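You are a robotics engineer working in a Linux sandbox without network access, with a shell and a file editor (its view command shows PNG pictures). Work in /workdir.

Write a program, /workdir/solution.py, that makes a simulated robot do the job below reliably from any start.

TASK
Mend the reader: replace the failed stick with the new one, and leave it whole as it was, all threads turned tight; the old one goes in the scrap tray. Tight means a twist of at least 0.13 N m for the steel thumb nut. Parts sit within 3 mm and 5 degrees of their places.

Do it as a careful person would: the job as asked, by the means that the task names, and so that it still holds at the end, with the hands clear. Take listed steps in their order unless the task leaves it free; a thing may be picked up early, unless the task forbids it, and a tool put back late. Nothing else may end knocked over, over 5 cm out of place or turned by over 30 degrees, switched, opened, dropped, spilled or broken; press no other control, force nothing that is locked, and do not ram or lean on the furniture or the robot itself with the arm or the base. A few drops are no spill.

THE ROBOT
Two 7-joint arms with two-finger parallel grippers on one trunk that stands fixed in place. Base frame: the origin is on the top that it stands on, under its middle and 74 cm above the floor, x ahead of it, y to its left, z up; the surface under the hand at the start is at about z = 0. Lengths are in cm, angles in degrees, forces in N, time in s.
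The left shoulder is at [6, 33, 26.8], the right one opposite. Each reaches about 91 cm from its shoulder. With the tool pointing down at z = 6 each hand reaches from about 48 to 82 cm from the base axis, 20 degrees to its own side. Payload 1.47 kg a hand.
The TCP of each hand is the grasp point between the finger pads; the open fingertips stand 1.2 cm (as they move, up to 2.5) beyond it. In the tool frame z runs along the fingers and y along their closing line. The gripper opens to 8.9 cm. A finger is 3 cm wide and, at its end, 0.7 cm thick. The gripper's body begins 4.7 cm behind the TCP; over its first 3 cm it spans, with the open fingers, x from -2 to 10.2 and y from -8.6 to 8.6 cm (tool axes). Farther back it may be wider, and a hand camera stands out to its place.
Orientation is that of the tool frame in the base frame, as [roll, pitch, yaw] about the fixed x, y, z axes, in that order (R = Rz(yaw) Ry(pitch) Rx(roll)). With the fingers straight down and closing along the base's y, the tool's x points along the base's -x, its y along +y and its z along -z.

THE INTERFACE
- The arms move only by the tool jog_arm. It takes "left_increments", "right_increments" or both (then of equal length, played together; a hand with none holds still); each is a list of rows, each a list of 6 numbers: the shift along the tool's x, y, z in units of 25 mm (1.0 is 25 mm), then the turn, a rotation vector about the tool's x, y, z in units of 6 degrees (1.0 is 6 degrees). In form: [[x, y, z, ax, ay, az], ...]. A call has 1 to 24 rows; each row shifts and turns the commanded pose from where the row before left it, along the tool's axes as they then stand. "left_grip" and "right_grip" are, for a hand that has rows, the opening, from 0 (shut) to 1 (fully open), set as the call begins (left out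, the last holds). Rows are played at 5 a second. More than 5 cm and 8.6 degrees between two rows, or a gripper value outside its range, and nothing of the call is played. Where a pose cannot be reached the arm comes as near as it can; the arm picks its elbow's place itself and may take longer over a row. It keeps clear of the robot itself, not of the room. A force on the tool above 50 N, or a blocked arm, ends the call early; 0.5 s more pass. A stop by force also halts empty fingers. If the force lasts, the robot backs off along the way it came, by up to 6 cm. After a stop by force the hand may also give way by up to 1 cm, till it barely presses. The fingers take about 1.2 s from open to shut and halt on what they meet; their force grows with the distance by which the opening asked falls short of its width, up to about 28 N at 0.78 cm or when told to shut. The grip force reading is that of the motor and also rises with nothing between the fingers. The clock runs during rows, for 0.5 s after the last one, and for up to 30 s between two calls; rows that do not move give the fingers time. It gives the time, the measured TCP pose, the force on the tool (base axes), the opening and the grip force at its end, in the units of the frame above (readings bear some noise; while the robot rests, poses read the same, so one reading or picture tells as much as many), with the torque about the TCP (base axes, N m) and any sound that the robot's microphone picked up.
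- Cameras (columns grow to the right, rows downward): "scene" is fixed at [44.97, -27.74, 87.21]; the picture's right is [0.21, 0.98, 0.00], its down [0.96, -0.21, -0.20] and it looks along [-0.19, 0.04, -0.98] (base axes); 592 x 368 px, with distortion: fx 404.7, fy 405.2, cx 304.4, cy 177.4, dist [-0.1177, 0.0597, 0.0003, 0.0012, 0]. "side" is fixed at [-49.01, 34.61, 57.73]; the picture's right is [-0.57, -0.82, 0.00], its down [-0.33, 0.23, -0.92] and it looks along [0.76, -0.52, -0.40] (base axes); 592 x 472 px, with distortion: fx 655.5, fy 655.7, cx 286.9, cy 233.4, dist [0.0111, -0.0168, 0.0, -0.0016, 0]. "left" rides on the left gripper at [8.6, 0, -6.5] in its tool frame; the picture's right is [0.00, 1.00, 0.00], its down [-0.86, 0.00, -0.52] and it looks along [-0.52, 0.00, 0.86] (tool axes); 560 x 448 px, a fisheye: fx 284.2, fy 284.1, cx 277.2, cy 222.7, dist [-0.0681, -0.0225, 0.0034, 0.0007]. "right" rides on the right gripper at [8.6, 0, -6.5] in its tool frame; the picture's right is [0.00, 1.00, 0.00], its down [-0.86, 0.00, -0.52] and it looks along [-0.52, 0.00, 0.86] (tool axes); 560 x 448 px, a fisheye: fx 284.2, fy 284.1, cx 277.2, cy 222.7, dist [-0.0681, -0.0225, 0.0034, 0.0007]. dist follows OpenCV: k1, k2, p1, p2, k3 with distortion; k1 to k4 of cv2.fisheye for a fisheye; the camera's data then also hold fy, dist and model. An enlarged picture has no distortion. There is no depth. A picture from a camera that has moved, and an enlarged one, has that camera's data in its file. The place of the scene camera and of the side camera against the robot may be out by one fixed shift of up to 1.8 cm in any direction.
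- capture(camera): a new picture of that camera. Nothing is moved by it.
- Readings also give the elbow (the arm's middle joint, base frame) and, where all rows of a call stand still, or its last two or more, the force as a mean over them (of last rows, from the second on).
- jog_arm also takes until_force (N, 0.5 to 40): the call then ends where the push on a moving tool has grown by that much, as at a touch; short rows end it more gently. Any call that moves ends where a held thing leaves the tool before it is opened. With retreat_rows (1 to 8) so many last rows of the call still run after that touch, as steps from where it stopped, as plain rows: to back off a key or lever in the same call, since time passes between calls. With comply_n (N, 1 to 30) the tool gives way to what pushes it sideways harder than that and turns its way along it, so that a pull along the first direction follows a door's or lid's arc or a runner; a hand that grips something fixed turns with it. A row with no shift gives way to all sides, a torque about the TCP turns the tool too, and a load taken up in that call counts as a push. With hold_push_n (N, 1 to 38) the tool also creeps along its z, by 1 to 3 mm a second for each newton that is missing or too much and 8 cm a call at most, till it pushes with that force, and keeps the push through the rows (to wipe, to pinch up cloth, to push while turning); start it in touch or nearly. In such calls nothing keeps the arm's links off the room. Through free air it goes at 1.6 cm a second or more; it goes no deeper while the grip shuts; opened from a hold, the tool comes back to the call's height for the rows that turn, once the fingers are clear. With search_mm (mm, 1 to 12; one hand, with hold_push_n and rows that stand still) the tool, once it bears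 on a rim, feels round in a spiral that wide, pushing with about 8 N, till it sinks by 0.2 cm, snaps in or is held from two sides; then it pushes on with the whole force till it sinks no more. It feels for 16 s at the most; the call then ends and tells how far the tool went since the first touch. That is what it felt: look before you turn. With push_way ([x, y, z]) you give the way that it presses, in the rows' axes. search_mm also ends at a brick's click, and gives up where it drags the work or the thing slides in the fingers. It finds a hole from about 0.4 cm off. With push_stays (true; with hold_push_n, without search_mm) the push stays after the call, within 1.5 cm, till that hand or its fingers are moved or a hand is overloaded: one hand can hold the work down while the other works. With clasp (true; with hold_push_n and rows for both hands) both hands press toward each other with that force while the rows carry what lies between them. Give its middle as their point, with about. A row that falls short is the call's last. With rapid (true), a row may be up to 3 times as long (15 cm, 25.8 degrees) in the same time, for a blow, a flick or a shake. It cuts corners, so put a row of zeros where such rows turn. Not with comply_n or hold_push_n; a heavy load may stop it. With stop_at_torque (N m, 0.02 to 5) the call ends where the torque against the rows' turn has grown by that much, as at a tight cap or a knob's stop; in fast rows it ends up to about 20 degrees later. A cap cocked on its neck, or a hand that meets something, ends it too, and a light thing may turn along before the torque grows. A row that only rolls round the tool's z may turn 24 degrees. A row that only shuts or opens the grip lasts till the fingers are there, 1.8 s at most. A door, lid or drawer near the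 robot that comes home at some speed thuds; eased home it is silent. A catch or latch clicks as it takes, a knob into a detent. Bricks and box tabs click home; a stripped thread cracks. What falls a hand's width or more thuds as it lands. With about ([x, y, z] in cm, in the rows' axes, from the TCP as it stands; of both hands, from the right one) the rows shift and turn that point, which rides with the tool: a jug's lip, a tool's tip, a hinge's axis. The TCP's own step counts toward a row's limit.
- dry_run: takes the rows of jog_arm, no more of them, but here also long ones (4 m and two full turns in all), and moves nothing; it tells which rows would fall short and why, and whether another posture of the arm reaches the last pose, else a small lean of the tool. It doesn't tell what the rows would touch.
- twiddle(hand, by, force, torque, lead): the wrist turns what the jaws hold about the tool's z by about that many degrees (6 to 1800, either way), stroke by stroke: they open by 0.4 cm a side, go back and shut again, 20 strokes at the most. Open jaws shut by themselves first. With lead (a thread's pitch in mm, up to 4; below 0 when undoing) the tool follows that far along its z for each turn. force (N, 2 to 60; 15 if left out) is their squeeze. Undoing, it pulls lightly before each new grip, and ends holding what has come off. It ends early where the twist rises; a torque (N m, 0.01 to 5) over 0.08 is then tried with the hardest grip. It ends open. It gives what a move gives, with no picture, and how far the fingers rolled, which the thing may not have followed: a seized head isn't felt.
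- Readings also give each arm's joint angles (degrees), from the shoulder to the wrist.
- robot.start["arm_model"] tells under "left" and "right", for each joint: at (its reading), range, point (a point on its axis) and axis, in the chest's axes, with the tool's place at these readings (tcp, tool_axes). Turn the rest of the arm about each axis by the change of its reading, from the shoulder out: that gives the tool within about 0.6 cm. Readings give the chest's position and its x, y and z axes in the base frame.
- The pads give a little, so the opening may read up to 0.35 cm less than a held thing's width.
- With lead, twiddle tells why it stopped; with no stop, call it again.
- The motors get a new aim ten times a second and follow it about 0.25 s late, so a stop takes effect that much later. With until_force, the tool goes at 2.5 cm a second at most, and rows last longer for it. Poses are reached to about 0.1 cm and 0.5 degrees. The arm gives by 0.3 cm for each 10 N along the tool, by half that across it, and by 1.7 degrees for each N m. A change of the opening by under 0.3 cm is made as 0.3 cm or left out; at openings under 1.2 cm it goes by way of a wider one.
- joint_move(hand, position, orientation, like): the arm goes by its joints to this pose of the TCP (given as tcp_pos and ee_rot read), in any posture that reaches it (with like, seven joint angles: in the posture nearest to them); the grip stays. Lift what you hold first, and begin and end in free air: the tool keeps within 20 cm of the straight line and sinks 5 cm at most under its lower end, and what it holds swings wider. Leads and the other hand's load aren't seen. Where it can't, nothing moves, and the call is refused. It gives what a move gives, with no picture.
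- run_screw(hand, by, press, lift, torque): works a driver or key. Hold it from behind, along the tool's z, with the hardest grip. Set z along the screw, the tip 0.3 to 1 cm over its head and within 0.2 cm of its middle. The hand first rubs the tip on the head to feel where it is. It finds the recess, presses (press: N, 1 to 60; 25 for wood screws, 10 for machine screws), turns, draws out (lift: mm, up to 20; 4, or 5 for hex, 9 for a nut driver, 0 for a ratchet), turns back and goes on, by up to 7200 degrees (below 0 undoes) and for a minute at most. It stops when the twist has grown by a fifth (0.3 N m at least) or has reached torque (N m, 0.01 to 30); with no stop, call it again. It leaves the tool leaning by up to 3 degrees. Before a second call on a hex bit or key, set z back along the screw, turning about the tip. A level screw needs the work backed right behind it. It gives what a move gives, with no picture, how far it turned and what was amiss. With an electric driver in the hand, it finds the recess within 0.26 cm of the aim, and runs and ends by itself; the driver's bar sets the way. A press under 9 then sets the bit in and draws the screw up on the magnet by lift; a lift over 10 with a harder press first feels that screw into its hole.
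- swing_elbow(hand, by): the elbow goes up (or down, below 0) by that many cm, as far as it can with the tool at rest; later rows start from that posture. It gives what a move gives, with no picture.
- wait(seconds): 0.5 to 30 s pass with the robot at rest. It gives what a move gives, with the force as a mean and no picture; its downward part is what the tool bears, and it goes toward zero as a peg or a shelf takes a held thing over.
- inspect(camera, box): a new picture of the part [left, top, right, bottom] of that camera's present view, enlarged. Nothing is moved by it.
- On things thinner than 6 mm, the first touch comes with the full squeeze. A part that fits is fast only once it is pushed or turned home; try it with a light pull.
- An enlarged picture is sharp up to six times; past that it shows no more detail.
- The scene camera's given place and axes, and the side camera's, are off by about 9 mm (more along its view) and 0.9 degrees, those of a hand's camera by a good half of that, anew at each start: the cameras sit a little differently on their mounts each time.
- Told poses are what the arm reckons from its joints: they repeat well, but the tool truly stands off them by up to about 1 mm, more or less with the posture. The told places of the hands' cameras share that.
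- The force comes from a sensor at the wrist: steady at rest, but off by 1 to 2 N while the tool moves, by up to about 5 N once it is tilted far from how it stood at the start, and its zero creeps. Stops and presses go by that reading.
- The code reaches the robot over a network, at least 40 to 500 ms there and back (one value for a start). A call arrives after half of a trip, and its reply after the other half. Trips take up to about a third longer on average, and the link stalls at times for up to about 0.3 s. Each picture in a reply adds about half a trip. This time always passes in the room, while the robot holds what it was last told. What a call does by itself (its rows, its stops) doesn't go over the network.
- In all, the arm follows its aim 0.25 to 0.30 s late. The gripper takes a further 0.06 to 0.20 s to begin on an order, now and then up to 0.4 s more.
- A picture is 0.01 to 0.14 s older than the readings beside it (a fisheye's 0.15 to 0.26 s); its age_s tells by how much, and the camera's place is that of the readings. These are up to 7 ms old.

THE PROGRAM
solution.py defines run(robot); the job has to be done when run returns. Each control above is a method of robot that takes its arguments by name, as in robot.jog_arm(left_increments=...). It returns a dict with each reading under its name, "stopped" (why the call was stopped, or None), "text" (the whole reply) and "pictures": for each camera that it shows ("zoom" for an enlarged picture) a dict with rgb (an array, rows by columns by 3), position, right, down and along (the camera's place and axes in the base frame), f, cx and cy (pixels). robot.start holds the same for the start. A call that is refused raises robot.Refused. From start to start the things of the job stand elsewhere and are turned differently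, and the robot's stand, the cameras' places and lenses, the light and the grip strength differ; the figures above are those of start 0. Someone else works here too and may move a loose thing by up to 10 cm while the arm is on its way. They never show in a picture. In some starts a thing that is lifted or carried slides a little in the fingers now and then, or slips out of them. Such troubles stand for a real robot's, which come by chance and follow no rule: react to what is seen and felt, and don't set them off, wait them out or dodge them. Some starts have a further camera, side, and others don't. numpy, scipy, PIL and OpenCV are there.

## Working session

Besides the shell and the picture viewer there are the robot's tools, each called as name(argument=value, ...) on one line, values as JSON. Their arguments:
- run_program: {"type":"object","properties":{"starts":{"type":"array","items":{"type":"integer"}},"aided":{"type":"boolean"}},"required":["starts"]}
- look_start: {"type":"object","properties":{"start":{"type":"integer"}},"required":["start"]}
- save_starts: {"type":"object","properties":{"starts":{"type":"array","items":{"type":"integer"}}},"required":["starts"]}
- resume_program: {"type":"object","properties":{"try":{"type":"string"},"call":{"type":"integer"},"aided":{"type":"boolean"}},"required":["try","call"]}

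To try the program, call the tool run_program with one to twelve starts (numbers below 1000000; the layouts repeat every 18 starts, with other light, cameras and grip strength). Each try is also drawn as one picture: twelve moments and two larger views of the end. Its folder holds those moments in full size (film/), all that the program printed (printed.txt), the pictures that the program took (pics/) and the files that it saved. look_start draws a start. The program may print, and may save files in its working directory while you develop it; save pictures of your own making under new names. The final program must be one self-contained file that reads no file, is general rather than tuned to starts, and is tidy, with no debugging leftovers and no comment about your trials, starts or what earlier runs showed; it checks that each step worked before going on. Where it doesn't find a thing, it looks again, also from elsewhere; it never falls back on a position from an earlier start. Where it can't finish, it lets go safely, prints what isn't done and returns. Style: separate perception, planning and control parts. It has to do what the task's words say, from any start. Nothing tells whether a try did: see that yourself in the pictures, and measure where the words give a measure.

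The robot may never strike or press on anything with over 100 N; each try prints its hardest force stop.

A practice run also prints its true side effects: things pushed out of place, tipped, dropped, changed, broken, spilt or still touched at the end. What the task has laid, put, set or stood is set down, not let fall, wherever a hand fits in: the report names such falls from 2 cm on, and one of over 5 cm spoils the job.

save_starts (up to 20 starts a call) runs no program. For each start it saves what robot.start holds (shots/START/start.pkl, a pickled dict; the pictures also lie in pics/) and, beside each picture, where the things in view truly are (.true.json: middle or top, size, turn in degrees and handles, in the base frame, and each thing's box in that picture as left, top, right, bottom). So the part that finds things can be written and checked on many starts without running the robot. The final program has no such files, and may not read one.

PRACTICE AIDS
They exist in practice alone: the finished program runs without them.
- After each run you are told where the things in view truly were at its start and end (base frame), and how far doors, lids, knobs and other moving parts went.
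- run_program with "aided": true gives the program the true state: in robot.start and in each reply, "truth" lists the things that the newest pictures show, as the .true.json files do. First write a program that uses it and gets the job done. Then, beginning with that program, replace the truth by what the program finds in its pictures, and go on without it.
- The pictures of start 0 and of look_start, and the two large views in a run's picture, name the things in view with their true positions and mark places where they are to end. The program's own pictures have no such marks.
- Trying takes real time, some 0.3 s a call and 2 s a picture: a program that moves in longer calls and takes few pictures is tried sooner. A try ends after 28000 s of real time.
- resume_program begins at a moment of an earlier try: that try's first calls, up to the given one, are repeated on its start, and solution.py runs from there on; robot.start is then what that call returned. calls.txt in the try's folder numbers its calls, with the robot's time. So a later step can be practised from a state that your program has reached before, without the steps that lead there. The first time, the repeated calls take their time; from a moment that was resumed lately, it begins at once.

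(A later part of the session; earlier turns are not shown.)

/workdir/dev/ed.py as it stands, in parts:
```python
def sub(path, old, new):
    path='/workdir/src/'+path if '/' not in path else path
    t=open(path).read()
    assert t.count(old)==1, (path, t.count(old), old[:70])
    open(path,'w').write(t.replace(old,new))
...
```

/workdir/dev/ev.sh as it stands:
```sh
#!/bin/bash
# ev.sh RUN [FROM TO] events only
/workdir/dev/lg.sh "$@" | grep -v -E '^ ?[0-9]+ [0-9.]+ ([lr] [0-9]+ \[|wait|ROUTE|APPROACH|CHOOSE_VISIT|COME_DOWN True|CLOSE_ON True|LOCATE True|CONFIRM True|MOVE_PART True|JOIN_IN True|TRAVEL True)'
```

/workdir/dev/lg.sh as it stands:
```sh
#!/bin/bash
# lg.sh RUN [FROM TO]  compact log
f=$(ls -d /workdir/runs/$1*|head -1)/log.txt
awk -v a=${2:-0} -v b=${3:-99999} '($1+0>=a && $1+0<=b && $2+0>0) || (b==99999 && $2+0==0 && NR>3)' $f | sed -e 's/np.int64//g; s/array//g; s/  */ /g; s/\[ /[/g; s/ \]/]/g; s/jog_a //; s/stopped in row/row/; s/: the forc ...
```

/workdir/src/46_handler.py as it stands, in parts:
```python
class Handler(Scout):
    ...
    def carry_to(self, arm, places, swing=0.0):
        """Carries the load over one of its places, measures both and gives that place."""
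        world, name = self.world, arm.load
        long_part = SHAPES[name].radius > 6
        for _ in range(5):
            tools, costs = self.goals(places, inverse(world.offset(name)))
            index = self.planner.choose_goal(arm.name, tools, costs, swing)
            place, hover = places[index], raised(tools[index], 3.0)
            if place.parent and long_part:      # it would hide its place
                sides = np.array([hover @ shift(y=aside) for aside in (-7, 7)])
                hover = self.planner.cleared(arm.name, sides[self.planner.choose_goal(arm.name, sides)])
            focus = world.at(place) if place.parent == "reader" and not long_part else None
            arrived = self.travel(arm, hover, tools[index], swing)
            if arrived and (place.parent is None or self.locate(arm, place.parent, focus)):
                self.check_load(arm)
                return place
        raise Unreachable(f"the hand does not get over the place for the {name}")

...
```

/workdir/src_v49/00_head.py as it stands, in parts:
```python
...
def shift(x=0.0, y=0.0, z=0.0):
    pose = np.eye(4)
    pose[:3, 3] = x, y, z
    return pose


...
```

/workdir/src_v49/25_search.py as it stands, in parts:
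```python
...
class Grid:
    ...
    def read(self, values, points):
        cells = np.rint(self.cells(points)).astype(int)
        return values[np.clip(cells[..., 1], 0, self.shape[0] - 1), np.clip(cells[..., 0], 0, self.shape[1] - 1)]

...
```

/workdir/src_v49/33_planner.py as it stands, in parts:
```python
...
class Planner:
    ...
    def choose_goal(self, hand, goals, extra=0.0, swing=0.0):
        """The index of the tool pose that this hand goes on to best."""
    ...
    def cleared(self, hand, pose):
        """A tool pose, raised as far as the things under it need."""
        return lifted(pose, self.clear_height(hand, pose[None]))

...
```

```bash
cd /workdir && dev/lg.sh 049_start123 769 786 | cut -c1-250; dev/lg.sh 049_start123 683 689 | cut -c1-250; dev/lg.sh 049_start123 1004 1016 | cut -c1-250
```

```text
 769 1749.4 RATE heat sink left 0.99 [12.03 -11.48 0] yaw 97.2 moved [0.02 0 0 0 0 0.03] ERR [0.03 -0.08 -0.05] yaw 0.2 tilt 0
 769 1749.4 LOCATE True
 770 1752.0 l 6 [-0.5 0.02 2. 0.02 0.05 -0.04] force=6 -> [11.97, -10.94, 5.26] [179.9, -13.7, -82.7] F [-1.2, -1.2, -0.2] T [0.16, -0.17, 0.05] w 5.97 
 771 1754.3 l 7 [-0.58 0 2.32 0.02 0.09 0.04] force=5 -> [11.92, -10.9, 2.82] [180.0, -14.2, -82.8] F [-1.3, -1.5, -0.1] T [0.2, -0.19, 0.05] w 5.97 
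 771 1754.3 COME_DOWN True
 772 1755.9 l 1 [0 0 0 0 0 0] grip=3.4 -> [11.93, -10.91, 2.85] [-179.9, -14.2, -82.8] F [-1.5, -1.7, 0.3] T [0.02, -0.19, 0.03] w 4.4 
 772 1755.9 CLOSE_ON True
 773 1758.8 l 10 [0.53 0.01 -2.12 0.07 0.1 -0.01] force=9 -> [11.96, -10.87, 5.06] [-179.9, -14.2, -82.8] F [-1.2, -1.4, -1.1] T [0.19, -0.17, 0.05] w 4.4 
 773 1758.8 ROUTE ('left', ([20.67, -29.85, 9.35]), 'top 15.4 cost 20.0')
 773 1758.8 APPROACH (([70., 0., 4., 98., -0., 81., -59.]), '0.1')
 773 1758.8 ROUTE ('left', ([11.96, -10.87, 34.]), 'top 34.0 cost 0.1')
 774 1764.9 l 24 [4.14 -0.05 -28.57 -0.1 -14.2 0.01] -> [12.0, -10.92, 34.03] [179.8, 0.2, -82.9] F [-1.5, -1.6, -1.4] T [0.22, -0.23, -0.01] w 4.4 q [38 -9 40 106 6 81 -6] 
 775 1767.0 joint l 1 [0 0 0 0 0 0] -> [19.48, -13.01, 33.98] [-179.9, 0.3, -132.9] F [-1.4, -1.6, -1.5] T [0.23, -0.21, 0.0] w 4.4 q [58 0 16 98 0 82 -59] 
 775 1767.0 ROUTE ('left', ([20.67, -29.85, 9.35]), 'top 34.0 cost 21.1')
 776 1771.6 l 24 [8.08 -12.34 23.9 -0.14 14.26 0.04] -> [20.6, -27.4, 19.05] [179.9, -12.5, -133.1] F [-1.2, -1.4, 0.3] T [0.15, -0.06, -0.05] w 4.4 q [58 27 18 90 3 57 -60] 
 777 1772.7 l 2 [-0.43 0 1.7 0 0 0] -> [20.59, -27.38, 19.04] [179.9, -12.4, -133.0] F [-1.8, -2.2, 0.1] T [0.14, -0.09, 0.01] w 4.4 
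 777 1772.7 ROUTE ('left', ([20.67, -29.85, 9.35]), 'top 19.0 cost 5.1')
 777 1772.7 APPROACH (([70., 0., 4., 98., -0., 81., -59.]), '0.1')
 777 1772.7 ROUTE ('left', ([17.27, -13.65, 34.]), 'top 34.0 cost 0.2')
 778 1778.5 l 23 [-6.01 11.81 -15.71 0.1 -12.4 -0.01] -> [17.14, -13.68, 33.94] [180.0, 0.5, -133.2] F [-1.5, -1.5, -1.4] T [0.21, -0.23, 0.0] w 4.4 q [58 0 19 98 -1 82 -56] 
 779 1779.8 joint l 1 [0 0 0 0 0 0] -> [19.43, -13.02, 33.96] [179.9, 0.1, -133.2] F [-1.3, -1.5, -1.1] T [0.21, -0.2, 0.0] w 4.4 q [56 0 18 98 0 82 -59] 
 779 1779.8 ROUTE ('left', ([20.67, -29.85, 9.35]), 'top 34.0 cost 21.1')
 780 1784.4 l 24 [8.01 -12.41 23.89 -0.04 14.2 -0.02] -> [20.67, -27.41, 18.94] [-179.9, -12.3, -133.3] F [-0.7, -0.9, 0.3] T [0.12, -0.09, -0.02] w 4.4 q [57 28 20 90 2 57 -60] 
 781 1785.4 l 2 [-0.43 0 1.7 0 0 0] -> [20.66, -27.41, 18.93] [180.0, -12.3, -133.2] F [-1.0, -1.5, 0.3] T [0.15, -0.1, 0.01] w 4.4 
 781 1785.4 ROUTE ('left', ([20.67, -29.85, 9.35]), 'top 18.9 cost 4.6')
 781 1785.4 APPROACH (([71., 0., 3., 98., -0., 81., -59.]), '0.1')
 781 1785.4 ROUTE ('left', ([17.32, -13.64, 34.]), 'top 34.0 cost 0.0')
 782 1791.3 l 23 [-5.99 11.86 -15.82 0 -12.3 0] -> [17.21, -13.64, 34.02] [179.8, 0.1, -133.0] F [-1.2, -1.5, -1.3] T [0.2, -0.19, 0.0] w 4.4 q [56 0 21 98 0 82 -56] 
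 783 1792.6 joint l 1 [0 0 0 0 0 0] -> [19.51, -13.08, 34.03] [179.8, 0.1, -133.0] F [-1.1, -1.4, -1.2] T [0.18, -0.19, 0.0] w 4.4 q [54 0 20 98 0 82 -59] 
 783 1792.6 ROUTE ('left', ([20.67, -29.85, 9.35]), 'top 34.0 cost 21.2')
 784 1797.2 l 24 [8.03 -12.38 23.9 -0.04 14.2 0.05] -> [20.59, -27.36, 19.0] [-179.7, -12.1, -133.2] F [-1.3, -1.7, -0.9] T [0.21, -0.18, 0.0] w 4.4 q [56 28 21 90 0 57 -59] 
 785 1798.3 l 2 [-0.43 0 1.7 0 0 0] -> [20.59, -27.37, 18.99] [-179.7, -12.1, -133.2] F [-1.3, -1.6, -0.9] T [0.21, -0.18, 0.0] w 4.4 
 785 1798.3 TRAVEL BLOCKED cpu 1.6
 785 1798.3 ROUTE ('left', ([20.67, -29.85, 9.35]), 'top 19.0 cost 10.1')
 785 1798.3 APPROACH (([67., 0., 6., 98., -0., 81., -59.]), '10.1')
 786 1800.0 l 13 [-0.47 -1.74 9.78 -0.36 2.07 -0.14] -> [20.59, -27.37, 18.99] [-179.7, -12.1, -133.2] F [-1.5, -1.6, -0.9] T [0.2, -0.2, 0.0] w 4.4 q [56 28 21 90 0 57 -59] 
 786 1800.0 ROUTE ('left', ([20.67, -29.85, 9.35]), 'top 19.0 cost 10.1')
 786 1800.0 APPROACH (([69., 0., 4., 98., -0., 81., -59.]), '10.1')
 786 1800.0 ROUTE ('left', ([17.27, -13.65, 34.]), 'top 34.0 cost 0.0')
 683 1525.5 joint l 1 [0 0 0 0 0 0] -> [19.21, -13.08, 33.94] [180.0, -0.1, 47.4] F [-0.9, -1.3, -1.6] T [0.15, -0.15, 0.01] w 4.35 q [74 0 0 98 0 81 122] 
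 683 1525.5 ROUTE ('left', ([20.27, -30.29, 9.09]), 'top 33.9 cost 11.9')
 684 1531.3 l 24 [-11.87 12.4 24.91 -0.06 -0.21 0] -> [20.35, -30.38, 9.17] [179.8, 0.7, 47.8] F [1.1, -3.0, 0.3] T [0.1, -0.03, 0.2] w 4.4 q [78 43 -1 78 1 58 124] 
 685 1532.3 l 1 [0 0 0 0 0 0] -> [20.35, -30.38, 9.14] [179.8, 0.7, 47.9] F [1.2, -3.3, 0.2] T [0.11, -0.02, 0.2] w 4.4 
 685 1532.3 TRAVEL True
 686 1532.3 RATE reader left 0.84 [25.39 -35.05 -0.02] yaw -133.1 moved [0.05 -0.02 -0.02 -0.09 0.03 -0.49] ERR [-0.01 -0.05 -0.07] yaw -0.1 tilt 0
 686 1532.3 LOCATE True
 687 1532.3 REFIT heat sink on left True rating 0.93 moved [-0.23 -0.01 -0.5 0 20.81 -0.18] ERR [0 -0.05 0.05] yaw -0.4 tilt 21
 688 1535.2 l 8 [-1.56 6.91 1.69 0.09 21.09 0.58] -> [22.13, -32.57, 8.96] [-180.0, -8.8, 47.2] F [-1.1, -1.2, -1.3] T [0.16, -0.15, -0.01] w 4.4 q [80 56 -4 54 -4 75 127] 
 688 1535.2 FAIL in thread_on the left arm falls short
 688 1535.2 FAIL in slide_on the left arm falls short
 688 1535.2 FAIL in move_part the left arm falls short
 688 1535.2 PRINT Trouble: the left arm falls short; trying another way.
 688 1535.2 ROUTE ('left', ([12.91, -12.43, 5.96]), 'top 16.7 cost 8.7')
 688 1535.2 APPROACH (([1., 41., 109., 100., -38., 94., -156.]), '0.9')
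 688 1535.2 ROUTE ('left', ([17.46, -13.6 , 34.]), 'top 34.0 cost 8.6')
 689 1536.9 l 24 [13.43 -16.31 -23.99 0 -8.8 0] -> [22.14, -32.59, 9.08] [-180.0, -8.8, 47.2] F [-0.7, -1.2, -1.2] T [0.15, -0.1, 0.0] w 4.4 q [80 56 -4 54 -4 75 127] 
1004 2357.5 RATE hood left 0.99 [14.31 2.09 0] yaw 46.0 moved [-0.03 -0.03 0 0 0 0.06] ERR [0.01 -0.11 0] yaw 0.0 tilt 0
1004 2357.5 LOCATE True
1005 2360.1 l 6 [0.57 0.02 2.01 0.04 0.27 -0.05] force=6 -> [14.82, 2.6, 6.12] [179.8, 17.9, 45.8] F [-1.2, -1.6, 0.7] T [0.23, -0.2, 0.0] w 6.21 
1006 2362.3 l 7 [0.74 -0.01 2.28 0.04 -0.03 -0.07] force=5 -> [14.74, 2.62, 3.75] [179.8, 17.9, 45.7] F [-1.3, -1.6, 0.4] T [0.22, -0.21, 0.0] w 6.21 
1006 2362.3 COME_DOWN True
1007 2364.0 l 1 [0 0 0 0 0 0] grip=3.8 -> [14.75, 2.63, 3.76] [179.8, 17.9, 45.7] F [-1.3, -1.1, 1.8] T [0.13, -0.11, -0.03] w 4.81 
1007 2364.0 CLOSE_ON True
1008 2366.9 l 10 [-0.68 -0.02 -2.1 -0.05 0.05 0.15] force=9 -> [14.79, 2.57, 5.91] [179.8, 17.9, 45.8] F [-1.2, -1.6, 0.0] T [0.24, -0.2, -0.01] w 4.81 
1008 2366.9 ROUTE ('left', ([20.76, -29.49, 10.27]), 'top 16.3 cost 1.8')
1008 2366.9 APPROACH (([76., 0., -3., 98., 0., 81., 120]), '0.0')
1009 2372.8 l 24 [-16.39 20.2 -5.51 0.1 0.02 -0.17] -> [19.54, -21.49, 16.21] [179.9, 17.9, 45.7] F [-1.4, -1.3, 0.0] T [0.19, -0.23, 0.0] w 4.81 q [54 17 18 111 15 45 107] 
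1010 2375.8 l 11 [-2.89 6.48 7.24 0.04 0.01 -0.03] -> [21.06, -29.68, 10.4] [179.6, 18.2, 46.7] F [1.9, -3.7, 1.5] T [0.12, -0.14, 0.34] w 4.81 q [59 36 16 93 9 44 112] 
1010 2375.8 TRAVEL True
1011 2375.8 RATE reader left 0.93 [25.35 -35.01 -0.05] yaw -133.3 moved [0.09 0.13 -0.05 0.01 0.02 0.81] ERR [-0.05 -0.01 -0.1] yaw -0.3 tilt 0
1011 2375.8 LOCATE True
1012 2375.8 REFIT hood on left True rating 0.93 moved [-0.3 0 0.03 0.06 9.58 0.1] ERR [0.02 -0.08 -0.04] yaw -0.1 tilt 10
1013 2379.4 l 8 [-0.23 6.77 2.51 0.36 9.9 0.1] -> [25.22, -34.63, 7.78] [-179.7, 8.1, 46.0] F [-1.3, -1.2, 0.2] T [0.18, -0.23, 0.0] w 4.81 q [67 55 9 61 0 61 118] 
1014 2380.7 l 2 [0.13 0.35 -0.28 -0.45 -0.2 -0.63] -> [25.55, -34.74, 8.06] [-179.7, 8.1, 46.4] F [-1.3, -1.4, 0.1] T [0.19, -0.23, 0.01] w 4.81 
1015 2383.8 l 11 [0.12 0 0.86 0 0 0] force=4.5 -> [25.59, -34.76, 7.1] [-179.9, 8.2, 46.8] F [-0.3, -2.6, 0.2] T [0.16, -0.26, 0.13] w 4.81 
1015 2383.8 THREAD_ON True
1016 2386.2 l 8 [0.12 0 0.8 0 0 0] force=7 -> [25.59, -34.79, 6.46] [-179.9, 8.0, 46.7] F [-1.3, -1.8, 2.4] T [0.29, -0.31, 0.09] w 4.81 
1016 2386.2 SLIDE_ON True
```

```bash
cd /workdir && cat src/30_arms.py src/36_grasps.py
```

```text
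# ======================================================================================
# Planning
# ======================================================================================

# The robot as spheres.  Arm: (joint, {joint: cm along its axis}, radius).  Others: (x, y, z, radius).
COLUMN = [(0, {0: -24}, 6.3), (0, {0: -19.8}, 6.3), (0, {0: -13.8}, 5.5), (0, {0: -7.3}, 5.6)]
UPPER_ARM = [(0, {}, 5.3), (0, {1: 7.5}, 5.3), (0, {1: 7.5, 2: 10}, 5.3), (0, {2: 12}, 5.3), (0, {2: 20}, 5.0)]
FOREARM = [(2, {}, 5.0), (3, {}, 5.0), (3, {3: -6.5}, 5.0), (4, {4: -34, 3: -5}, 5.0), (4, {4: -29}, 5.0),
           (4, {4: -22}, 4.7), (4, {4: -15}, 4.7), (4, {4: -8, 5: -5}, 4.0)]
WRIST = [(4, {5: -6.5}, 4.5), (4, {}, 4.7), (6, {6: -9}, 4.5), (6, {6: -3}, 4.3)]
HAND = np.array([(0, 0, -11, 5.3), (0, 0, -7, 5.2), (0, 5.5, -4.8, 1.6), (0, -5.5, -4.8, 1.6), (0, 0, 0.3, 2.8),
                 (9.3, 0, -8.6, 2.6), (-4.5, 0, -10.6, 2.4)])
MAST = np.array([(0, 0, 4, 5.5), (4.5, 0, 9.3, 3.5), (-7, 0, 9.3, 4.5)]
                + [(-0.22 * (z - 10), 0, z, 2.8) for z in range(12, 66, 5)] + [(-12, 0, 74, 12)])
HAND_BODY = np.unique(np.vstack([box_edges(box, 2.5) for box in hand_boxes(4.0)[4:-1]]), axis=0)


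def gaps(first, second):
    """The least gap between two sets of spheres (..., n, 4) and (..., m, 4)."""
    first, second = first[..., :, None, :], second[..., None, :, :]
    between_middles = np.linalg.norm(first[..., :3] - second[..., :3], axis=-1)
    return (between_middles - first[..., 3] - second[..., 3]).min((-1, -2))


def tightness(room, enough, none):
    """A cost that is 0 with enough room, 1 with none, and grows on from there."""
    return np.maximum((enough - room) / (enough - none), 0) ** 2


class Chain:
    """An arm's kinematics, for many postures (n, 7) at once."""

    def __init__(self, model, chest):
        self.at, (self.low, self.high) = np.array(model["at"]), np.array(model["range"]).T
        self.points = np.array(model["point"]) + chest
        self.axes = unit(np.array(model["axis"]))
        self.side = np.sign(self.axes[0, 2])    # one arm is the other's mirror image
        self.tool = shift(*(np.array(model["tcp"]) + chest))
        self.tool[:3, :3] = Rotation.from_matrix(np.transpose(model["tool_axes"])).as_matrix()
        self.shoulder = self.points[0]

    def forward(self, joints):
        """The tool poses, and a point and an axis for each joint."""
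        pose = np.tile(np.eye(4), (len(joints), 1, 1))
        points, axes = [], []
        for point, axis, angles in zip(self.points, self.axes, np.radians(joints - self.at).T):
            points.append(pose[:, :3, :3] @ point + pose[:, :3, 3])
            axes.append(pose[:, :3, :3] @ axis)
            cross = np.cross(np.eye(3), axis)
            link = np.tile(np.eye(4), (len(joints), 1, 1))
            link[:, :3, :3] += np.multiply.outer(np.sin(angles), cross)
            link[:, :3, :3] += np.multiply.outer(1 - np.cos(angles), cross @ cross)
            link[:, :3, 3] = point - link[:, :3, :3] @ point
            pose = pose @ link
        return pose @ self.tool, np.stack(points, 1), np.stack(axes, 1)

    @staticmethod
    def jacobian(tools, points, axes):
        return np.concatenate([np.cross(axes, tools[:, None, :3, 3] - points) / 25, axes], 2).transpose(0, 2, 1)

    def solve(self, joints, goals, steps, free=False):
        """Moves the postures toward the goals; also gives how far they miss, in cm.

        free: the joints may pass their limits on the way, as when a posture is sought afresh.
        """
        for step in range(steps + 1):
            tools, points, axes = self.forward(joints)
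            turns = Rotation.from_matrix(goals[:, :3, :3] @ tools[:, :3, :3].transpose(0, 2, 1)).as_rotvec()
            errors = np.c_[(goals[:, :3, 3] - tools[:, :3, 3]) / 25, turns]
            if step == steps:
                return joints, 25 * np.linalg.norm(errors, axis=1)
            rates = self.jacobian(tools, points, axes)
            if not free:
                rates = rates * ramp(np.minimum(joints - self.low, self.high - joints), -3, 12)[:, None] ** 0.5
            square = rates @ rates.transpose(0, 2, 1) + 1e-3 * np.eye(6)
            change = np.degrees(rates.transpose(0, 2, 1) @ np.linalg.solve(square, errors[..., None]))[..., 0]
            joints = joints + change * np.minimum(1, 35 / (np.abs(change).max(1, keepdims=True) + 1e-9))
            joints = wrap(joints - 2) + 2 if free else np.clip(joints, self.low, self.high)

    def seeds(self, goals, count, random):
        """Postures, elbow up, from which to seek each goal: (goals, count, 7)."""
        bearing = np.degrees(np.arctan2(*(goals[:, 1::-1, 3] - self.shoulder[1::-1]).T))
        seeds = random.uniform([-50, -30, -70, 60, -175, -40, -175], [50, 60, 70, 165, 175, 110, 175],
                               (len(goals), count, 7))
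        seeds[:, ::2, 4] /= 4
        seeds[..., 0] += self.side * bearing[:, None]
        return seeds

    def spheres(self, tools, points, axes):
        arm = [np.c_[points[:, joint] + sum(self.side * length * axes[:, k] for k, length in along.items()),
                     np.full(len(tools), radius)] for joint, along, radius in COLUMN + UPPER_ARM + FOREARM + WRIST]
        hand = [np.c_[tools[:, :3, :3] @ sphere[:3] + tools[:, :3, 3], np.full(len(tools), sphere[3])]
                for sphere in HAND]
        return np.stack(arm + hand, 1)

    def body(self, joints):
        return self.spheres(*self.forward(np.array([joints], float)))[0]


Grasp = collections.namedtuple("Grasp", "height width opening back tilts")
NUT_GRASP = Grasp(height=0.33, width=2.1, opening=3.2, back=0.0, tilts=(0,))
STICK_GRASP = Grasp(height=0.18, width=2.2, opening=3.2, back=0.0, tilts=(0, -14, 14))
GRASPS = {"hood": Grasp(height=1.1, width=4.8, opening=6.2, back=0.0, tilts=(0, -18, 18)),
          "heat sink": Grasp(height=0.25, width=4.4, opening=6.0, back=0.0, tilts=(0, -14, 14)),
          "plug": Grasp(height=0.22, width=1.47, opening=2.6, back=0.35, tilts=(0, -15, 15)),
          "first nut": NUT_GRASP, "second nut": NUT_GRASP, "old stick": STICK_GRASP, "new stick": STICK_GRASP}
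FINGER_HALF_WIDTH = 1.5


def grasp_pose(grasp, azimuth, tilt):
    """The tool in a part's frame: jaws across the azimuth, the fingers' lowest corner at the grasp's height."""
    height = grasp.height + FINGER_HALF_WIDTH * np.sin(np.radians(abs(tilt)))
    return shift(-grasp.back, 0, height) @ pointing_down(azimuth, tilt) @ shift(z=-finger_reach(grasp.width))


def grasps_of(name, azimuths=(0, 180)):
    """The ways to hold a part, each with a cost."""
    grasp = GRASPS[name]
    return [(grasp_pose(grasp, azimuth, tilt), 1.0 * (tilt != 0) + abs(wrap(2 * azimuth)) / 100)
            for azimuth in azimuths for tilt in grasp.tilts]


def table_costs(tools, drops):
    """The cost of each tool pose for meeting the table, which may stop the fingers short by so much."""
    def lowest(points):
        return (tools[:, 2, :3] @ points.T).min(1) + tools[:, 2, 3]

    fingers = lowest(finger_points(2.0))
    return 100 * ((lowest(HAND_BODY) < 0.8) | (fingers < -np.array(drops))) + 3 * ramp(fingers, 0, -1)


def fallen_grasps(name, pose, solids, random):
    """The ways to hold a part that lies anyhow among these solids: (spin of the part, grasp, cost)."""
    grasp, shape = GRASPS[name], SHAPES[name]
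    if shape.repeat:
        headings = list(itertools.product((0,), (0, 180), (0, -15, 15, -30, 30)))
    else:
        level = np.degrees(np.arctan2(pose[2, 1], pose[2, 0]))
        headings = list(itertools.product(level + np.arange(0, 360, 30), (0,), range(-180, 180, 15)))
    spots = np.array(list(itertools.product(np.linspace(-2.2, 2.2, 5) if shape.repeat else (0,),   # along the part
                                            (0, -1.1, 1.1), (0.55, 0.35, 0.2, 0))))     # across the pad, and up it
    spot_costs = 0.5 * np.abs(spots[:, :2]).sum(1) + 4 * tightness(spots[:, 2], 0.45, 0)
    waist, tip = shape.corners()[:, 2].max() / 2, finger_reach(grasp.width)
    fingers = np.vstack([finger_points(grasp.opening), finger_points(grasp.width)])
    fingers = fingers[fingers[:, 2] > tip - 3]

    def room(tools, points):
        points = np.einsum("nij,pj->npi", tools[:, :3, :3], points) + tools[:, None, :3, 3]
        return np.min([points[..., 2]] + [solid.distance(points) for solid in solids], axis=(0, 2))

    options = []
    for spin, azimuth, tilt in headings:
        frame, heading = pose @ turn(z=spin), pointing_down(azimuth, tilt)
        lean, roll = 180 - lean_of(frame @ heading), abs(frame[2, 1])
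        if lean < 66 and roll < 0.65:
            grasps = np.array([shift(along, 0, waist) @ heading @ shift(x, 0, up - tip) for along, x, up in spots])
            gaps = np.minimum(room(frame @ grasps, fingers), room(frame @ grasps, HAND_BODY) - 0.6)
            costs = spot_costs + random.uniform(0, 0.7, len(gaps))
            costs += 3 * tightness(gaps, 0.35, 0.05) + 100 * (gaps < 0.05)
            if costs.min() < 100:
                options.append((turn(z=spin), grasps[costs.argmin()],
                                costs.min() + lean / 60 + 2 * roll + abs(tilt) / 30 * bool(shape.repeat)))
    if not options:
        raise Unreachable(f"the fingers can't get at the {name} where it lies")
    return options


def presses(spot, sides, tilts, solids=SHAPES["reader"].solids[1:]):
    """Ways to put shut fingers on a spot among solids, the wrist leaning to a side: (tool, opening, cost)."""
    tip = np.array([(x, y, finger_reach(0)) for x in (-FINGER_HALF_WIDTH, FINGER_HALF_WIDTH) for y in (-0.7, 0.7)])
    fingers, options = finger_points(0), []
    for side, tilt, azimuth in itertools.product(sides, tilts, range(0, 360, 45)):
        pose = turn(z=side) @ turn(y=tilt) @ pointing_down(azimuth)
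        corners = carry(pose, tip)
        lowest = corners[corners[:, 2] < corners[:, 2].min() + 0.01].mean(0)
        pose = shift(*(spot - lowest)) @ pose
        if min(solid.distance(carry(pose, fingers)).min() for solid in solids) > 0.25:
            options.append((pose, 0.0, (tilt - tilts[0]) / 30 + 0.4 * (azimuth % 90 != 0)))
    return options


def stick_presses():
    """Ways to hold the reader down by its stick, leaning away from the plug."""
    top = SEATS["old stick"][2, 3] + STICK_HEIGHT
    return [(pose, opening, cost + tipping) for x, tipping in ((1.0, 0), (1.8, 0.5), (2.9, 2))
            for pose, opening, cost in presses((x, 0, top), (-70, -35, 0, 35, 70), (18, 27, 36))]


def top_presses(spot, tilts, solids):
    """Ways to press on a spot, upright if that can be."""
    leaning = presses(spot, range(0, 360, 45), tilts, solids)
    return presses(spot, (0,), (0,), solids) + [(pose, opening, cost + 1.5) for pose, opening, cost in leaning]


def plug_presses():
    """Ways to press on the plug's head."""
    return top_presses(carry(SEATS["plug"], (0, 0, PLUG_HEIGHT + PLUG_PROUD)), (12,), SHAPES["reader"].solids)


def plate_presses():
    """Ways to hold the reader down by a corner of its plate, leaning away from the bay."""
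    return [press for end, edge in itertools.product((-1, 1), (-1, 1))
            for press in presses((8.5 * end, 2.2 * edge, PLATE_TOP),
                                 edge * (90 - end * np.array([0, 45, 90])), (10, 20, 30))]


class Parking:
    """Finds places on the bare table for the parts that come off."""

    def __init__(self, arms, world, floor):
        self.world, self.floor = world, floor
        self.shoulders = np.array([arm.chain.shoulder[:2] for arm in arms.values()])

    @staticmethod
    def footprint(name):
        reach = GRASPS[name].opening / 2 + 1.2
        fingers = box_edges(((-1.6, 1.6), (-reach, reach), (0, 0)), 1.5)
        corners = SHAPES[name].corners()
        body = box_edges([(low, high) for low, high in zip(corners.min(0), corners.max(0) * [1, 1, 0])], 1.5)
        return np.unique(np.vstack([fingers, body]), axis=0)

    def cramped(self, name, poses):
        """Whether something stands where the fingers would be, for a part at each of these poses."""
        terrain, footprint = self.floor.terrain(self.world, [name]), 1.15 * self.footprint(name)
        return np.array([self.floor.grid.read(terrain, carry(pose, footprint)).any() for pose in poses])

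    def lies_free(self, name):
        """Whether a part lies flat on the table, with room for the fingers round it."""
        pose = self.world.pose(name)
        return name != "plug" and lean_of(pose) < 8 and pose[2, 3] < 0.3 and not self.cramped(name, [pose])[0]

    def drags(self, name):
        """Shifts that draw a loose part out into the open, and their costs."""
        grid, solids, pose = self.floor.grid, self.world.solids(without=[name]), self.world.pose(name)
        points = carry(pose, np.vstack([SHAPES[name].points, SHAPES[name].corners()]))
        ways = np.array([(x, y, 0) for length in (4, 7, 10) for x, y in polygon(0, 0, length, 12)])
        shifts = np.array([shift(*way) for way in ways])
        paths = points + np.array([0, 0.1, 0.3, 0.5, 0.75, 1])[:, None, None, None] * ways[:, None]
        gaps = np.min([solid.distance(paths) for solid in solids], axis=(0, 3))
        pushes = (gaps < np.minimum(gaps[0], 0.3) - 0.15).any(0) | grid.read(self.floor.clutter, paths[3:]).any((0, 2))
        room = grid.read(self.floor.depth(self.floor.terrain(self.world, [name]) == 0), paths[-1]).min(1)
        return shifts, 100 * pushes + 2 * tightness(room, 3, 0) + 8 * self.cramped(name, shifts @ levelled(pose))

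    def ranked(self, name, blocked):
        """All poses with room for the part, the best first, and their costs."""
        grid, reader = self.floor.grid, self.world.pose("reader")
        room, seen_room = self.floor.depth(blocked == 0), self.floor.depth((blocked == 0) & self.floor.known)
        places = Grid(place_of(reader) - 38, place_of(reader) + 38, 1.5).points().reshape(-1, 3)
        places = places[grid.read(room, places) > 2]
        reach = np.linalg.norm(places[:, None, :2] - self.shoulders, axis=2)
        way_there = np.linspace(place_of(reader), places, 30)
        far = (0.05 * np.linalg.norm(places - place_of(reader), axis=1)
               + 3 * grid.read(self.floor.clutter, way_there).any(0)                    # not behind other things
               + 2 * (tightness(reach, 28, 20) + tightness(reach, 60, 70)).min(1)       # easy for one hand
               + (tightness(reach, 24, 14) + tightness(reach, 60, 74)).max(1)           # and better for both
               + 2 * tightness(np.linalg.norm(places, axis=1), 20, 12))                 # away from the trunk
        poses, costs = [], []
        for yaw in range(-180, 180, 15 if SHAPES[name].repeat else 60):
            rotation = turn(z=yaw_of(reader) + yaw)
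            footprints = places[:, None] + carry(rotation, self.footprint(name))
            fits, gap = grid.read(room, footprints).min(1) > 0.7, grid.read(seen_room, footprints).min(1)
            poses += [shift(*place) @ rotation for place in places[fits]]
            costs += list((far + 2 * tightness(gap, 3, 0.7) + abs(yaw) / 300)[fits])
        if not poses:
            raise Failure(f"there is no room to put the {name} down")
        order = np.argsort(costs)
        return np.array(poses)[order], np.array(costs)[order]

    def places(self, name, count=50):
        """A spread of good places for a part that leave room for the covers still to come off."""
        floor = self.floor
        blocked = (floor.clutter | (floor.terrain(self.world) > 0)).astype(np.float32)
        blocked[:, floor.grid.xs < 0] = blocked[[0, -1]] = blocked[:, -1] = 1     # the table may end behind the trunk
        for later in ("heat sink", "hood"):
            if later != name and self.world.parent(later) == "reader":
                best = self.ranked(later, blocked)[0][0]
                floor.grid.fill(blocked, carry(best, 1.08 * SHAPES[later].corners()), 1)
        poses, costs = self.ranked(name, blocked)
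        chosen, left = [], np.ones(len(poses), bool)
        while left.any() and len(chosen) < count:
            chosen.append(left.argmax())
            offsets = poses - poses[chosen[-1]]
            left &= (np.linalg.norm(offsets[:, :2, 3], axis=1) > 5) | (np.linalg.norm(offsets[:, :2, 0], axis=1) > 0.7)
        return [Place(None, poses[k], costs[k]) for k in chosen]
```

```bash
cd /workdir && cat > /tmp/e2.py <<'EOF'
exec(open('/workdir/dev/ed.py').read())
sub('46_handler.py', '''                sides = np.array([hover @ shift(y=aside) for aside in (-7, 7)])
                hover = self.planner.cleared(arm.name, sides[self.planner.choose_goal(arm.name, sides)])
''', '''                offsets = np.array(list(itertools.product((0, -5, 5), (-7, 7))))
                sides = np.array([self.planner.cleared(arm.name, hover @ shift(*offset)) for offset in offsets])
                hover = sides[self.planner.choose_goal(arm.name, sides, np.abs(offsets[:, 0]) / 3)]
''')
EOF
python3 /tmp/e2.py; for r in 121 130; do a=$(grep "===== 6" runs/049_start$r/log.txt | awk '{print $1}'); b=$(grep "===== 7" runs/049_start$r/log.txt | awk '{print $1}'); echo "--- $r"; dev/ev.sh 049_start$r $a $b | cut -c1-200; done
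```

```text
--- 121
 339 606.6 RATE reader left 0.89 [25.51 -4.83 0.02] yaw -78.6 moved [0 0 0.02 -0.03 0.02 0.01] ERR [0.01 -0.13 -0.03] yaw 0.4 tilt 0
 339 606.6 ===== 6 pull the plug
 339 606.6 CHOOSE_PAIR ('right', 304, 9) cpu 6.2
 341 623.5 joint l 1 [0 0 0 0 0 0] -> [-35.53, 57.0, 33.98] [179.9, 0.1, 150.0] F [-0.2, -0.7, 0.0] T [0.13, -0.03, 0.0] w 6.05 q [-138 0 -12 98 0 82 0] 
 345 637.3 joint r 1 [0 0 0 0 0 0] -> [26.12, -7.88, 34.0] [-180.0, 0.0, -78.9] F [-0.1, 0.4, 0.4] T [-0.08, -0.02, 0.01] w 0.0 q [-69 44 141 125 -26 92 159] 
 347 640.9 RATE reader right 0.95 [25.55 -4.74 0.02] yaw -78.5 moved [-0.08 0.06 0.02 0.08 -0.01 0.12] ERR [0.05 -0.04 -0.03] yaw 0.5 tilt 0
 350 650.3 joint l 1 [0 0 0 0 0 0] -> [24.81, -0.28, 33.99] [180.0, 0.0, 76.5] F [0.1, -0.8, 0.5] T [0.13, 0.01, 0.01] w 2.65 q [61 -19 0 117 0 81 137] 
 352 653.9 RATE reader left 0.93 [25.55 -4.8 0.05] yaw -78.6 moved [0.06 -0.02 0.05 0.03 0.03 -0.06] ERR [0.05 -0.1 0] yaw 0.4 tilt 0
 361 668.4 BEAR (True, [('left', ([-0.3, 0.2, 0])), ('right', ([-0.9, 2.7, 34.3]))])
 362 668.4 RATE reader left 0.97 [25.55 -4.8 0.05] yaw -78.6 moved [0 -0.01 0.05 0.06 -0.02 0.01] ERR [0.05 -0.1 0] yaw 0.4 tilt 0
 365 674.4 COME_DOWN False
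 365 674.4 JOIN_IN False
 371 692.0 joint r 1 [0 0 0 0 0 0] -> [-35.54, -56.97, 33.93] [-179.9, 0.1, -150.1] F [0.1, 0.0, 0.6] T [-0.01, 0.02, 0.01] w 0.0 q [-141 0 -10 98 0 82 0] 
 372 694.2 CHOOSE_PAIR ('right', 328, 15) cpu 9.5
 374 713.0 joint l 1 [0 0 0 0 0 0] -> [-35.54, 56.98, 33.95] [-179.8, 0.2, 149.9] F [-0.1, -0.6, 0.4] T [0.08, -0.01, 0.0] w 2.6 q [-132 0 -18 98 0 82 0] 
 378 723.0 joint r 1 [0 0 0 0 0 0] -> [26.22, -7.73, 34.0] [179.7, -0.2, -43.6] F [-0.4, 0.0, 0.3] T [0.0, -0.05, 0.01] w 0.0 q [30 -31 16 126 8 85 86] 
 380 726.5 RATE reader right 0.90 [25.52 -4.73 0.04] yaw -78.4 moved [-0.08 -0.01 0.04 0.15 -0.05 0.18] ERR [0.02 -0.03 -0.01] yaw 0.6 tilt 0
 383 738.0 joint l 1 [0 0 0 0 0 0] -> [24.47, -0.38, 34.01] [180.0, 0.2, 126.7] F [0.2, -0.5, 0.4] T [0.07, 0.02, 0.0] w 2.65 q [149 56 -126 114 44 103 146] 
 385 741.6 RATE reader left 0.92 [25.56 -4.79 0.02] yaw -78.7 moved [0.07 0.02 0.02 -0.01 0 -0.32] ERR [0.06 -0.09 -0.03] yaw 0.3 tilt 0
 396 758.6 BEAR (True, [('left', ([-0.2, 0.5, -0.2])), ('right', ([-2.2, 2.6, 38.4]))])
 397 758.6 RATE reader left 0.91 [25.58 -4.8 0.04] yaw -78.7 moved [0.01 0.02 0.04 -0.03 -0.04 0.04] ERR [0.08 -0.09 -0.01] yaw 0.3 tilt 0
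 399 763.5 COME_DOWN False
 399 763.5 JOIN_IN False
 405 778.0 joint r 1 [0 0 0 0 0 0] -> [-35.6, -56.97, 33.91] [-179.9, 0.0, -149.9] F [-0.2, 0.0, 0.7] T [0.01, -0.03, 0.02] w 0.0 q [-142 0 -9 98 0 81 0] 
 406 780.2 CHOOSE_PAIR ('right', 330, 7) cpu 8.8
 408 799.8 joint l 1 [0 0 0 0 0 0] -> [-35.54, 57.01, 34.02] [-179.9, 0.3, 149.8] F [0.1, -0.5, 0.1] T [0.08, 0.0, 0.0] w 2.65 q [-138 0 -12 98 0 82 0] 
 412 809.5 joint r 1 [0 0 0 0 0 0] -> [26.73, -8.21, 33.98] [-180.0, 0.0, 46.3] F [-0.2, -0.2, 0.8] T [0.03, -0.02, 0.03] w 0.0 q [28 -32 16 126 8 84 -5] 
 414 813.1 RATE reader right 0.91 [25.52 -4.74 0.02] yaw -78.4 moved [-0.07 -0.04 0.02 0.1 -0.08 0.25] ERR [0.02 -0.03 -0.03] yaw 0.6 tilt 0
 417 822.4 joint l 1 [0 0 0 0 0 0] -> [24.89, 0.34, 33.98] [179.9, 0.2, -103.3] F [0.0, -0.3, 0.3] T [0.05, -0.01, 0.0] w 2.65 q [-48 38 129 116 -29 90 -16] 
 419 826.0 RATE reader left 0.94 [25.6 -4.86 0.1] yaw -78.5 moved [0.14 0.05 0.1 -0.04 -0.09 -0.06] ERR [0.1 -0.16 0.05] yaw 0.5 tilt 0
 429 842.0 BEAR (True, [('left', ([0.1, -0.2, -0.2])), ('right', ([-2.6, 2.9, 39.]))])
 430 842.0 RATE reader left 0.92 [25.59 -4.84 0.11] yaw -78.5 moved [-0.03 -0.01 0.11 0.03 -0.1 0.02] ERR [0.09 -0.13 0.06] yaw 0.5 tilt 0
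 437 853.6 URGE (True, [('left', ([-2.6, 9.5, 4.4])), ('right', ([-2.5, 2.9, 38.1]))])
 443 869.4 joint r 1 [0 0 0 0 0 0] -> [-35.55, -56.9, 34.0] [-179.9, 0.1, -150.1] F [0.1, 0.1, 0.6] T [-0.02, 0.02, 0.03] w 0.0 q [-140 0 -10 98 0 82 0] 
 444 871.6 ===== 7 put the plug aside
--- 130
 336 584.6 RATE reader left 0.91 [30.09 5.24 -0.03] yaw -91.8 moved [-0.01 0.01 -0.03 -0.02 0.04 0.01] ERR [-0.01 0.04 -0.08] yaw 0.2 tilt 0
 336 584.6 ===== 6 pull the plug
 336 584.6 CHOOSE_PAIR ('right', 328, 15) cpu 7.1
 338 602.8 joint l 1 [0 0 0 0 0 0] -> [-35.57, 57.02, 34.04] [-179.8, 0.0, 150.3] F [-0.1, -0.2, -0.1] T [0.02, 0.0, 0.01] w 6.04 q [-136 0 -14 98 0 82 0] 
 342 615.4 joint r 1 [0 0 0 0 0 0] -> [30.06, 2.2, 33.96] [-179.9, 0.0, -56.8] F [0.2, -0.2, 0.1] T [0.04, 0.04, 0.0] w 0.0 q [46 -10 9 110 2 80 111] 
 344 618.9 RATE reader right 0.88 [30.07 5.23 0.04] yaw -91.6 moved [0.01 -0.03 0.04 0.11 0.02 0.23] ERR [-0.04 0.03 -0.01] yaw 0.4 tilt 0
 347 627.6 joint l 1 [0 0 0 0 0 0] -> [29.99, 9.69, 33.96] [180.0, -0.2, 113.1] F [-0.3, -0.1, -0.6] T [0.0, -0.04, 0.01] w 2.62 q [28 -29 12 125 6 84 151] 
 349 631.1 RATE reader left 0.91 [30.07 5.25 0] yaw -91.9 moved [-0.02 0 0 -0.04 -0.01 -0.25] ERR [-0.03 0.05 -0.05] yaw 0.1 tilt 0
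 361 648.6 BEAR (True, [('left', ([0.1, -0.1, 0.6])), ('right', ([-1.2, 1.9, 35.3]))])
 362 648.6 RATE reader left 0.94 [30.07 5.26 0.01] yaw -91.8 moved [0 0 0.01 -0.11 -0.05 0.03] ERR [-0.02 0.06 -0.04] yaw 0.2 tilt 0
 365 654.1 COME_DOWN False
 365 654.1 JOIN_IN False
 371 668.2 joint r 1 [0 0 0 0 0 0] -> [-35.62, -56.98, 33.99] [180.0, 0.0, -150.0] F [0.1, 0.4, 0.1] T [-0.05, 0.0, 0.0] w 0.0 q [-139 0 -11 98 0 82 0] 
 372 670.3 CHOOSE_PAIR ('right', 200, 17) cpu 12.4
 374 691.5 joint l 1 [0 0 0 0 0 0] -> [-35.65, 56.98, 33.99] [-179.9, 0.1, 149.9] F [-0.2, -0.3, -0.2] T [0.02, -0.02, 0.02] w 2.62 q [-137 0 -14 98 0 82 0] 
 378 701.9 joint r 1 [0 0 0 0 0 0] -> [29.91, 3.65, 33.96] [179.8, -0.1, -56.9] F [0.1, -0.1, -0.4] T [0.02, 0.0, 0.0] w 0.0 q [50 -8 6 107 1 81 113] 
 380 705.5 RATE reader right 0.85 [30.08 5.25 0.03] yaw -91.6 moved [0.01 0.01 0.03 0.12 -0.02 0.25] ERR [-0.02 0.05 -0.02] yaw 0.4 tilt 0
 383 713.4 joint l 1 [0 0 0 0 0 0] -> [29.76, 10.32, 34.03] [-179.9, -0.3, 113.5] F [-0.2, -0.3, 0.0] T [0.02, -0.02, 0.01] w 2.62 q [-6 -38 35 124 20 88 135] 
 385 716.9 RATE reader left 0.91 [30.05 5.24 0.01] yaw -91.9 moved [0.01 -0.03 0.01 -0.02 -0.02 -0.28] ERR [-0.05 0.04 -0.04] yaw 0.1 tilt 0
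 398 735.5 BEAR (True, [('left', ([-0.9, -0.3, -0.2])), ('right', ([-1.9, 1.7, 38.3]))])
 399 735.5 RATE reader left 0.90 [30.06 5.24 0.01] yaw -91.8 moved [0 0 0.01 -0.04 0 0.04] ERR [-0.04 0.04 -0.04] yaw 0.2 tilt 0
 406 746.6 URGE (True, [('left', ([0.7, -1.4, 1.8])), ('right', ([-1.7, 1.8, 38.2]))])
 412 763.3 joint r 1 [0 0 0 0 0 0] -> [-35.61, -56.97, 33.99] [180.0, 0.0, -149.9] F [0.1, -0.1, -0.3] T [0.03, 0.01, -0.01] w 0.0 q [-130 0 -20 98 0 82 0] 
 413 765.4 ===== 7 put the plug aside
```

```bash
cd /workdir && dev/lg.sh 049_start121 359 366 | cut -c1-250; echo; dev/lg.sh 049_start121 396 400 | cut -c1-250; echo;  dev/lg.sh 049_start121 430 438 | cut -c1-250; echo; dev/lg.sh 049_start130 361 366 | cut -c1-250; grep -c "JOIN_IN False" runs/04[5-9]*/log.txt | grep -v ":0"
```

```text
 359 665.9 r 3 [0.16 0.01 0.05 0 0 0] -> [26.24, -7.9, 5.02] [-179.3, 37.0, -78.0] F [-0.3, 1.4, 33.9] T [-0.14, 0.05, -0.05] w 0.0 
 360 667.1 r 3 [0.1 0.01 0.04 0 0 0] -> [26.24, -7.9, 5.02] [-179.3, 37.1, -78.0] F [-0.5, 0.7, 36.7] T [-0.16, 0.05, -0.06] w 0.0 
 361 668.4 r 3 [0.07 0.02 -0.03 0 0 0] -> [26.25, -7.91, 5.03] [-179.2, 37.2, -77.9] F [-0.7, 3.3, 35.7] T [-0.07, 0.05, -0.08] w 0.0 
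 361 668.4 BEAR (True, [('left', ([-0.3, 0.2, 0])), ('right', ([-0.9, 2.7, 34.3]))])
 362 668.4 RATE reader left 0.97 [25.55 -4.8 0.05] yaw -78.6 moved [0 -0.01 0.05 0.06 -0.02 0.01] ERR [0.05 -0.1 0] yaw 0.4 tilt 0
 362 668.4 LOCATE True
 363 671.1 l 8 [-0.09 0 3.09 -0.01 -0.01 0.05] force=6 -> [24.87, -0.28, 6.84] [180.0, 0.0, 76.5] F [0.2, -0.9, 0.4] T [0.14, 0.02, 0.01] w 2.6 
 364 672.1 l 2 [-0.02 -0.02 0.02 -0.02 0 0.02] -> [24.76, -0.32, 6.84] [180.0, 0.0, 76.5] F [0.1, -0.7, 0.3] T [0.1, 0.0, 0.0] w 2.65 
 365 674.4 l 8 [-0.01 0.01 2.42 -0.02 0 0.02] force=5 -> [24.74, -0.3, 4.73] [180.0, 0.0, 76.5] F [-0.4, -0.4, 1.4] T [0.09, -0.02, 0.0] w 2.6 STOP row 8 (left hand) touch
 365 674.4 COME_DOWN False
 365 674.4 JOIN_IN False
 366 675.4 r 2 [-0.04 -0.01 -0.05 0 0 0] -> [26.26, -7.91, 5.06] [-179.2, 37.2, -77.9] F [0.1, 0.9, 1.7] T [-0.21, 0.02, 0.01] w 0.0 

 396 758.6 r 3 [0 0.05 0.05 0 0 0] -> [26.28, -7.75, 5.03] [-178.5, 36.2, -42.3] F [-2.4, 2.6, 40.1] T [0.0, 0.08, 0.01] w 0.0 
 396 758.6 BEAR (True, [('left', ([-0.2, 0.5, -0.2])), ('right', ([-2.2, 2.6, 38.4]))])
 397 758.6 RATE reader left 0.91 [25.58 -4.8 0.04] yaw -78.7 moved [0.01 0.02 0.04 -0.03 -0.04 0.04] ERR [0.08 -0.09 -0.01] yaw 0.3 tilt 0
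 397 758.6 LOCATE True
 398 761.4 l 8 [-0.11 0.02 3.09 0.12 0.08 0.3] force=6 -> [24.51, -0.4, 6.77] [180.0, 0.2, 126.7] F [-0.1, -0.3, 0.4] T [0.05, -0.02, 0.0] w 2.65 
 399 763.5 l 7 [0 0.01 2.4 0.01 0.05 0.11] force=5 -> [24.58, -0.37, 4.71] [-179.9, 0.2, 126.2] F [-0.5, 0.3, 1.6] T [0.04, -0.02, 0.0] w 2.65 STOP row 7 (left hand) touch
 399 763.5 COME_DOWN False
 399 763.5 JOIN_IN False
 400 764.5 r 2 [-0.07 0.06 -0.13 0 0 0] -> [26.24, -7.81, 5.17] [-178.5, 36.2, -42.3] F [0.1, 0.2, 1.6] T [-0.15, -0.08, 0.03] w 0.0 

 430 842.0 RATE reader left 0.92 [25.59 -4.84 0.11] yaw -78.5 moved [-0.03 -0.01 0.11 0.03 -0.1 0.02] ERR [0.09 -0.13 0.06] yaw 0.5 tilt 0
 430 842.0 LOCATE True
 431 844.7 l 8 [0.09 -0.1 3.05 -0.05 0.03 0.01] force=6 -> [25.13, 0.88, 7.11] [-179.9, -15.1, -103.5] F [-0.1, -0.4, 0.1] T [0.06, -0.02, 0.0] w 2.65 
 432 847.1 l 8 [0 0 2.42 -0.01 -0.01 -0.01] force=5 -> [24.98, 0.27, 4.72] [-179.9, -15.1, -103.5] F [-0.1, -0.4, 0.1] T [0.07, -0.02, -0.01] w 2.6 
 432 847.1 COME_DOWN True
 433 848.5 l 1 [0 0 0 0 0 0] grip=0.47 -> [24.96, 0.27, 4.73] [-179.9, -15.1, -103.5] F [-0.5, -0.3, -0.2] T [0.03, -0.03, -0.01] w 1.48 
 433 848.5 CLOSE_ON True
 433 848.5 JOIN_IN True
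 434 849.8 l 3 [0.04 0 -0.14 0 0 0] -> [24.96, 0.27, 4.73] [-179.9, -15.1, -103.5] F [0.0, -1.3, -3.8] T [0.06, -0.04, -0.01] w 1.48 
 435 851.0 l 3 [0.06 -0.02 -0.13 0 0 0] -> [24.96, 0.27, 4.73] [-179.8, -15.0, -103.5] F [0.3, -1.5, -7.4] T [0.09, -0.06, 0.0] w 1.48 
 436 852.3 l 3 [0.06 -0.03 -0.13 0 0 0] -> [24.96, 0.27, 4.73] [-179.9, -14.9, -103.5] F [0.9, -3.7, -14.3] T [0.1, -0.08, 0.01] w 1.48 
 437 853.6 l 3 [0.1 -0.05 -0.12 0 0 0] -> [24.98, 0.1, 4.85] [-179.9, -14.9, -103.5] F [-2.7, 9.1, 4.5] T [0.39, -0.01, -0.06] w 1.48 HEARD pop 
 437 853.6 URGE (True, [('left', ([-2.6, 9.5, 4.4])), ('right', ([-2.5, 2.9, 38.1]))])
 438 855.6 l 7 [0.16 0.1 -1.03 0.01 0.01 0.01] force=8 -> [24.9, 0.26, 6.28] [-179.9, -15.1, -103.5] F [-0.2, -0.5, -0.1] T [0.06, -0.03, 0.0] w 1.48 

 361 648.6 r 3 [0.05 0.03 0.06 0 0 0] -> [30.09, 2.07, 5.04] [-178.2, 36.7, -55.4] F [-0.6, 2.0, 35.5] T [0.1, 0.19, 0.05] w 0.0 
 361 648.6 BEAR (True, [('left', ([0.1, -0.1, 0.6])), ('right', ([-1.2, 1.9, 35.3]))])
 362 648.6 RATE reader left 0.94 [30.07 5.26 0.01] yaw -91.8 moved [0 0 0.01 -0.11 -0.05 0.03] ERR [-0.02 0.06 -0.04] yaw 0.2 tilt 0
 362 648.6 LOCATE True
 363 651.2 l 8 [0.01 0.06 3.12 0.23 0.02 0.16] force=6 -> [30.14, 9.75, 6.64] [179.9, 0.0, 113.2] F [-0.1, -0.2, -0.4] T [0.02, 0.0, 0.01] w 2.62 
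 364 652.2 l 2 [0.02 -0.01 -0.03 0.07 0 0.01] -> [30.11, 9.77, 6.73] [179.9, 0.0, 113.2] F [0.0, -0.4, -0.1] T [0.05, 0.01, 0.01] w 2.62 
 365 654.1 l 7 [0.01 -0.01 2.4 0.07 0 0.01] force=5 -> [30.11, 9.75, 4.7] [-180.0, 0.0, 113.2] F [-0.5, 0.0, 0.9] T [0.04, -0.02, 0.01] w 2.62 STOP row 7 (left hand) touch
 365 654.1 COME_DOWN False
 365 654.1 JOIN_IN False
 366 655.1 r 2 [-0.04 0.11 -0.19 0 0 0] -> [30.0, 1.94, 5.15] [-178.2, 36.7, -55.4] F [0.4, 0.1, 0.2] T [-0.02, 0.03, 0.03] w 0.0 
runs/049_start121/log.txt:2
runs/049_start130/log.txt:1
```

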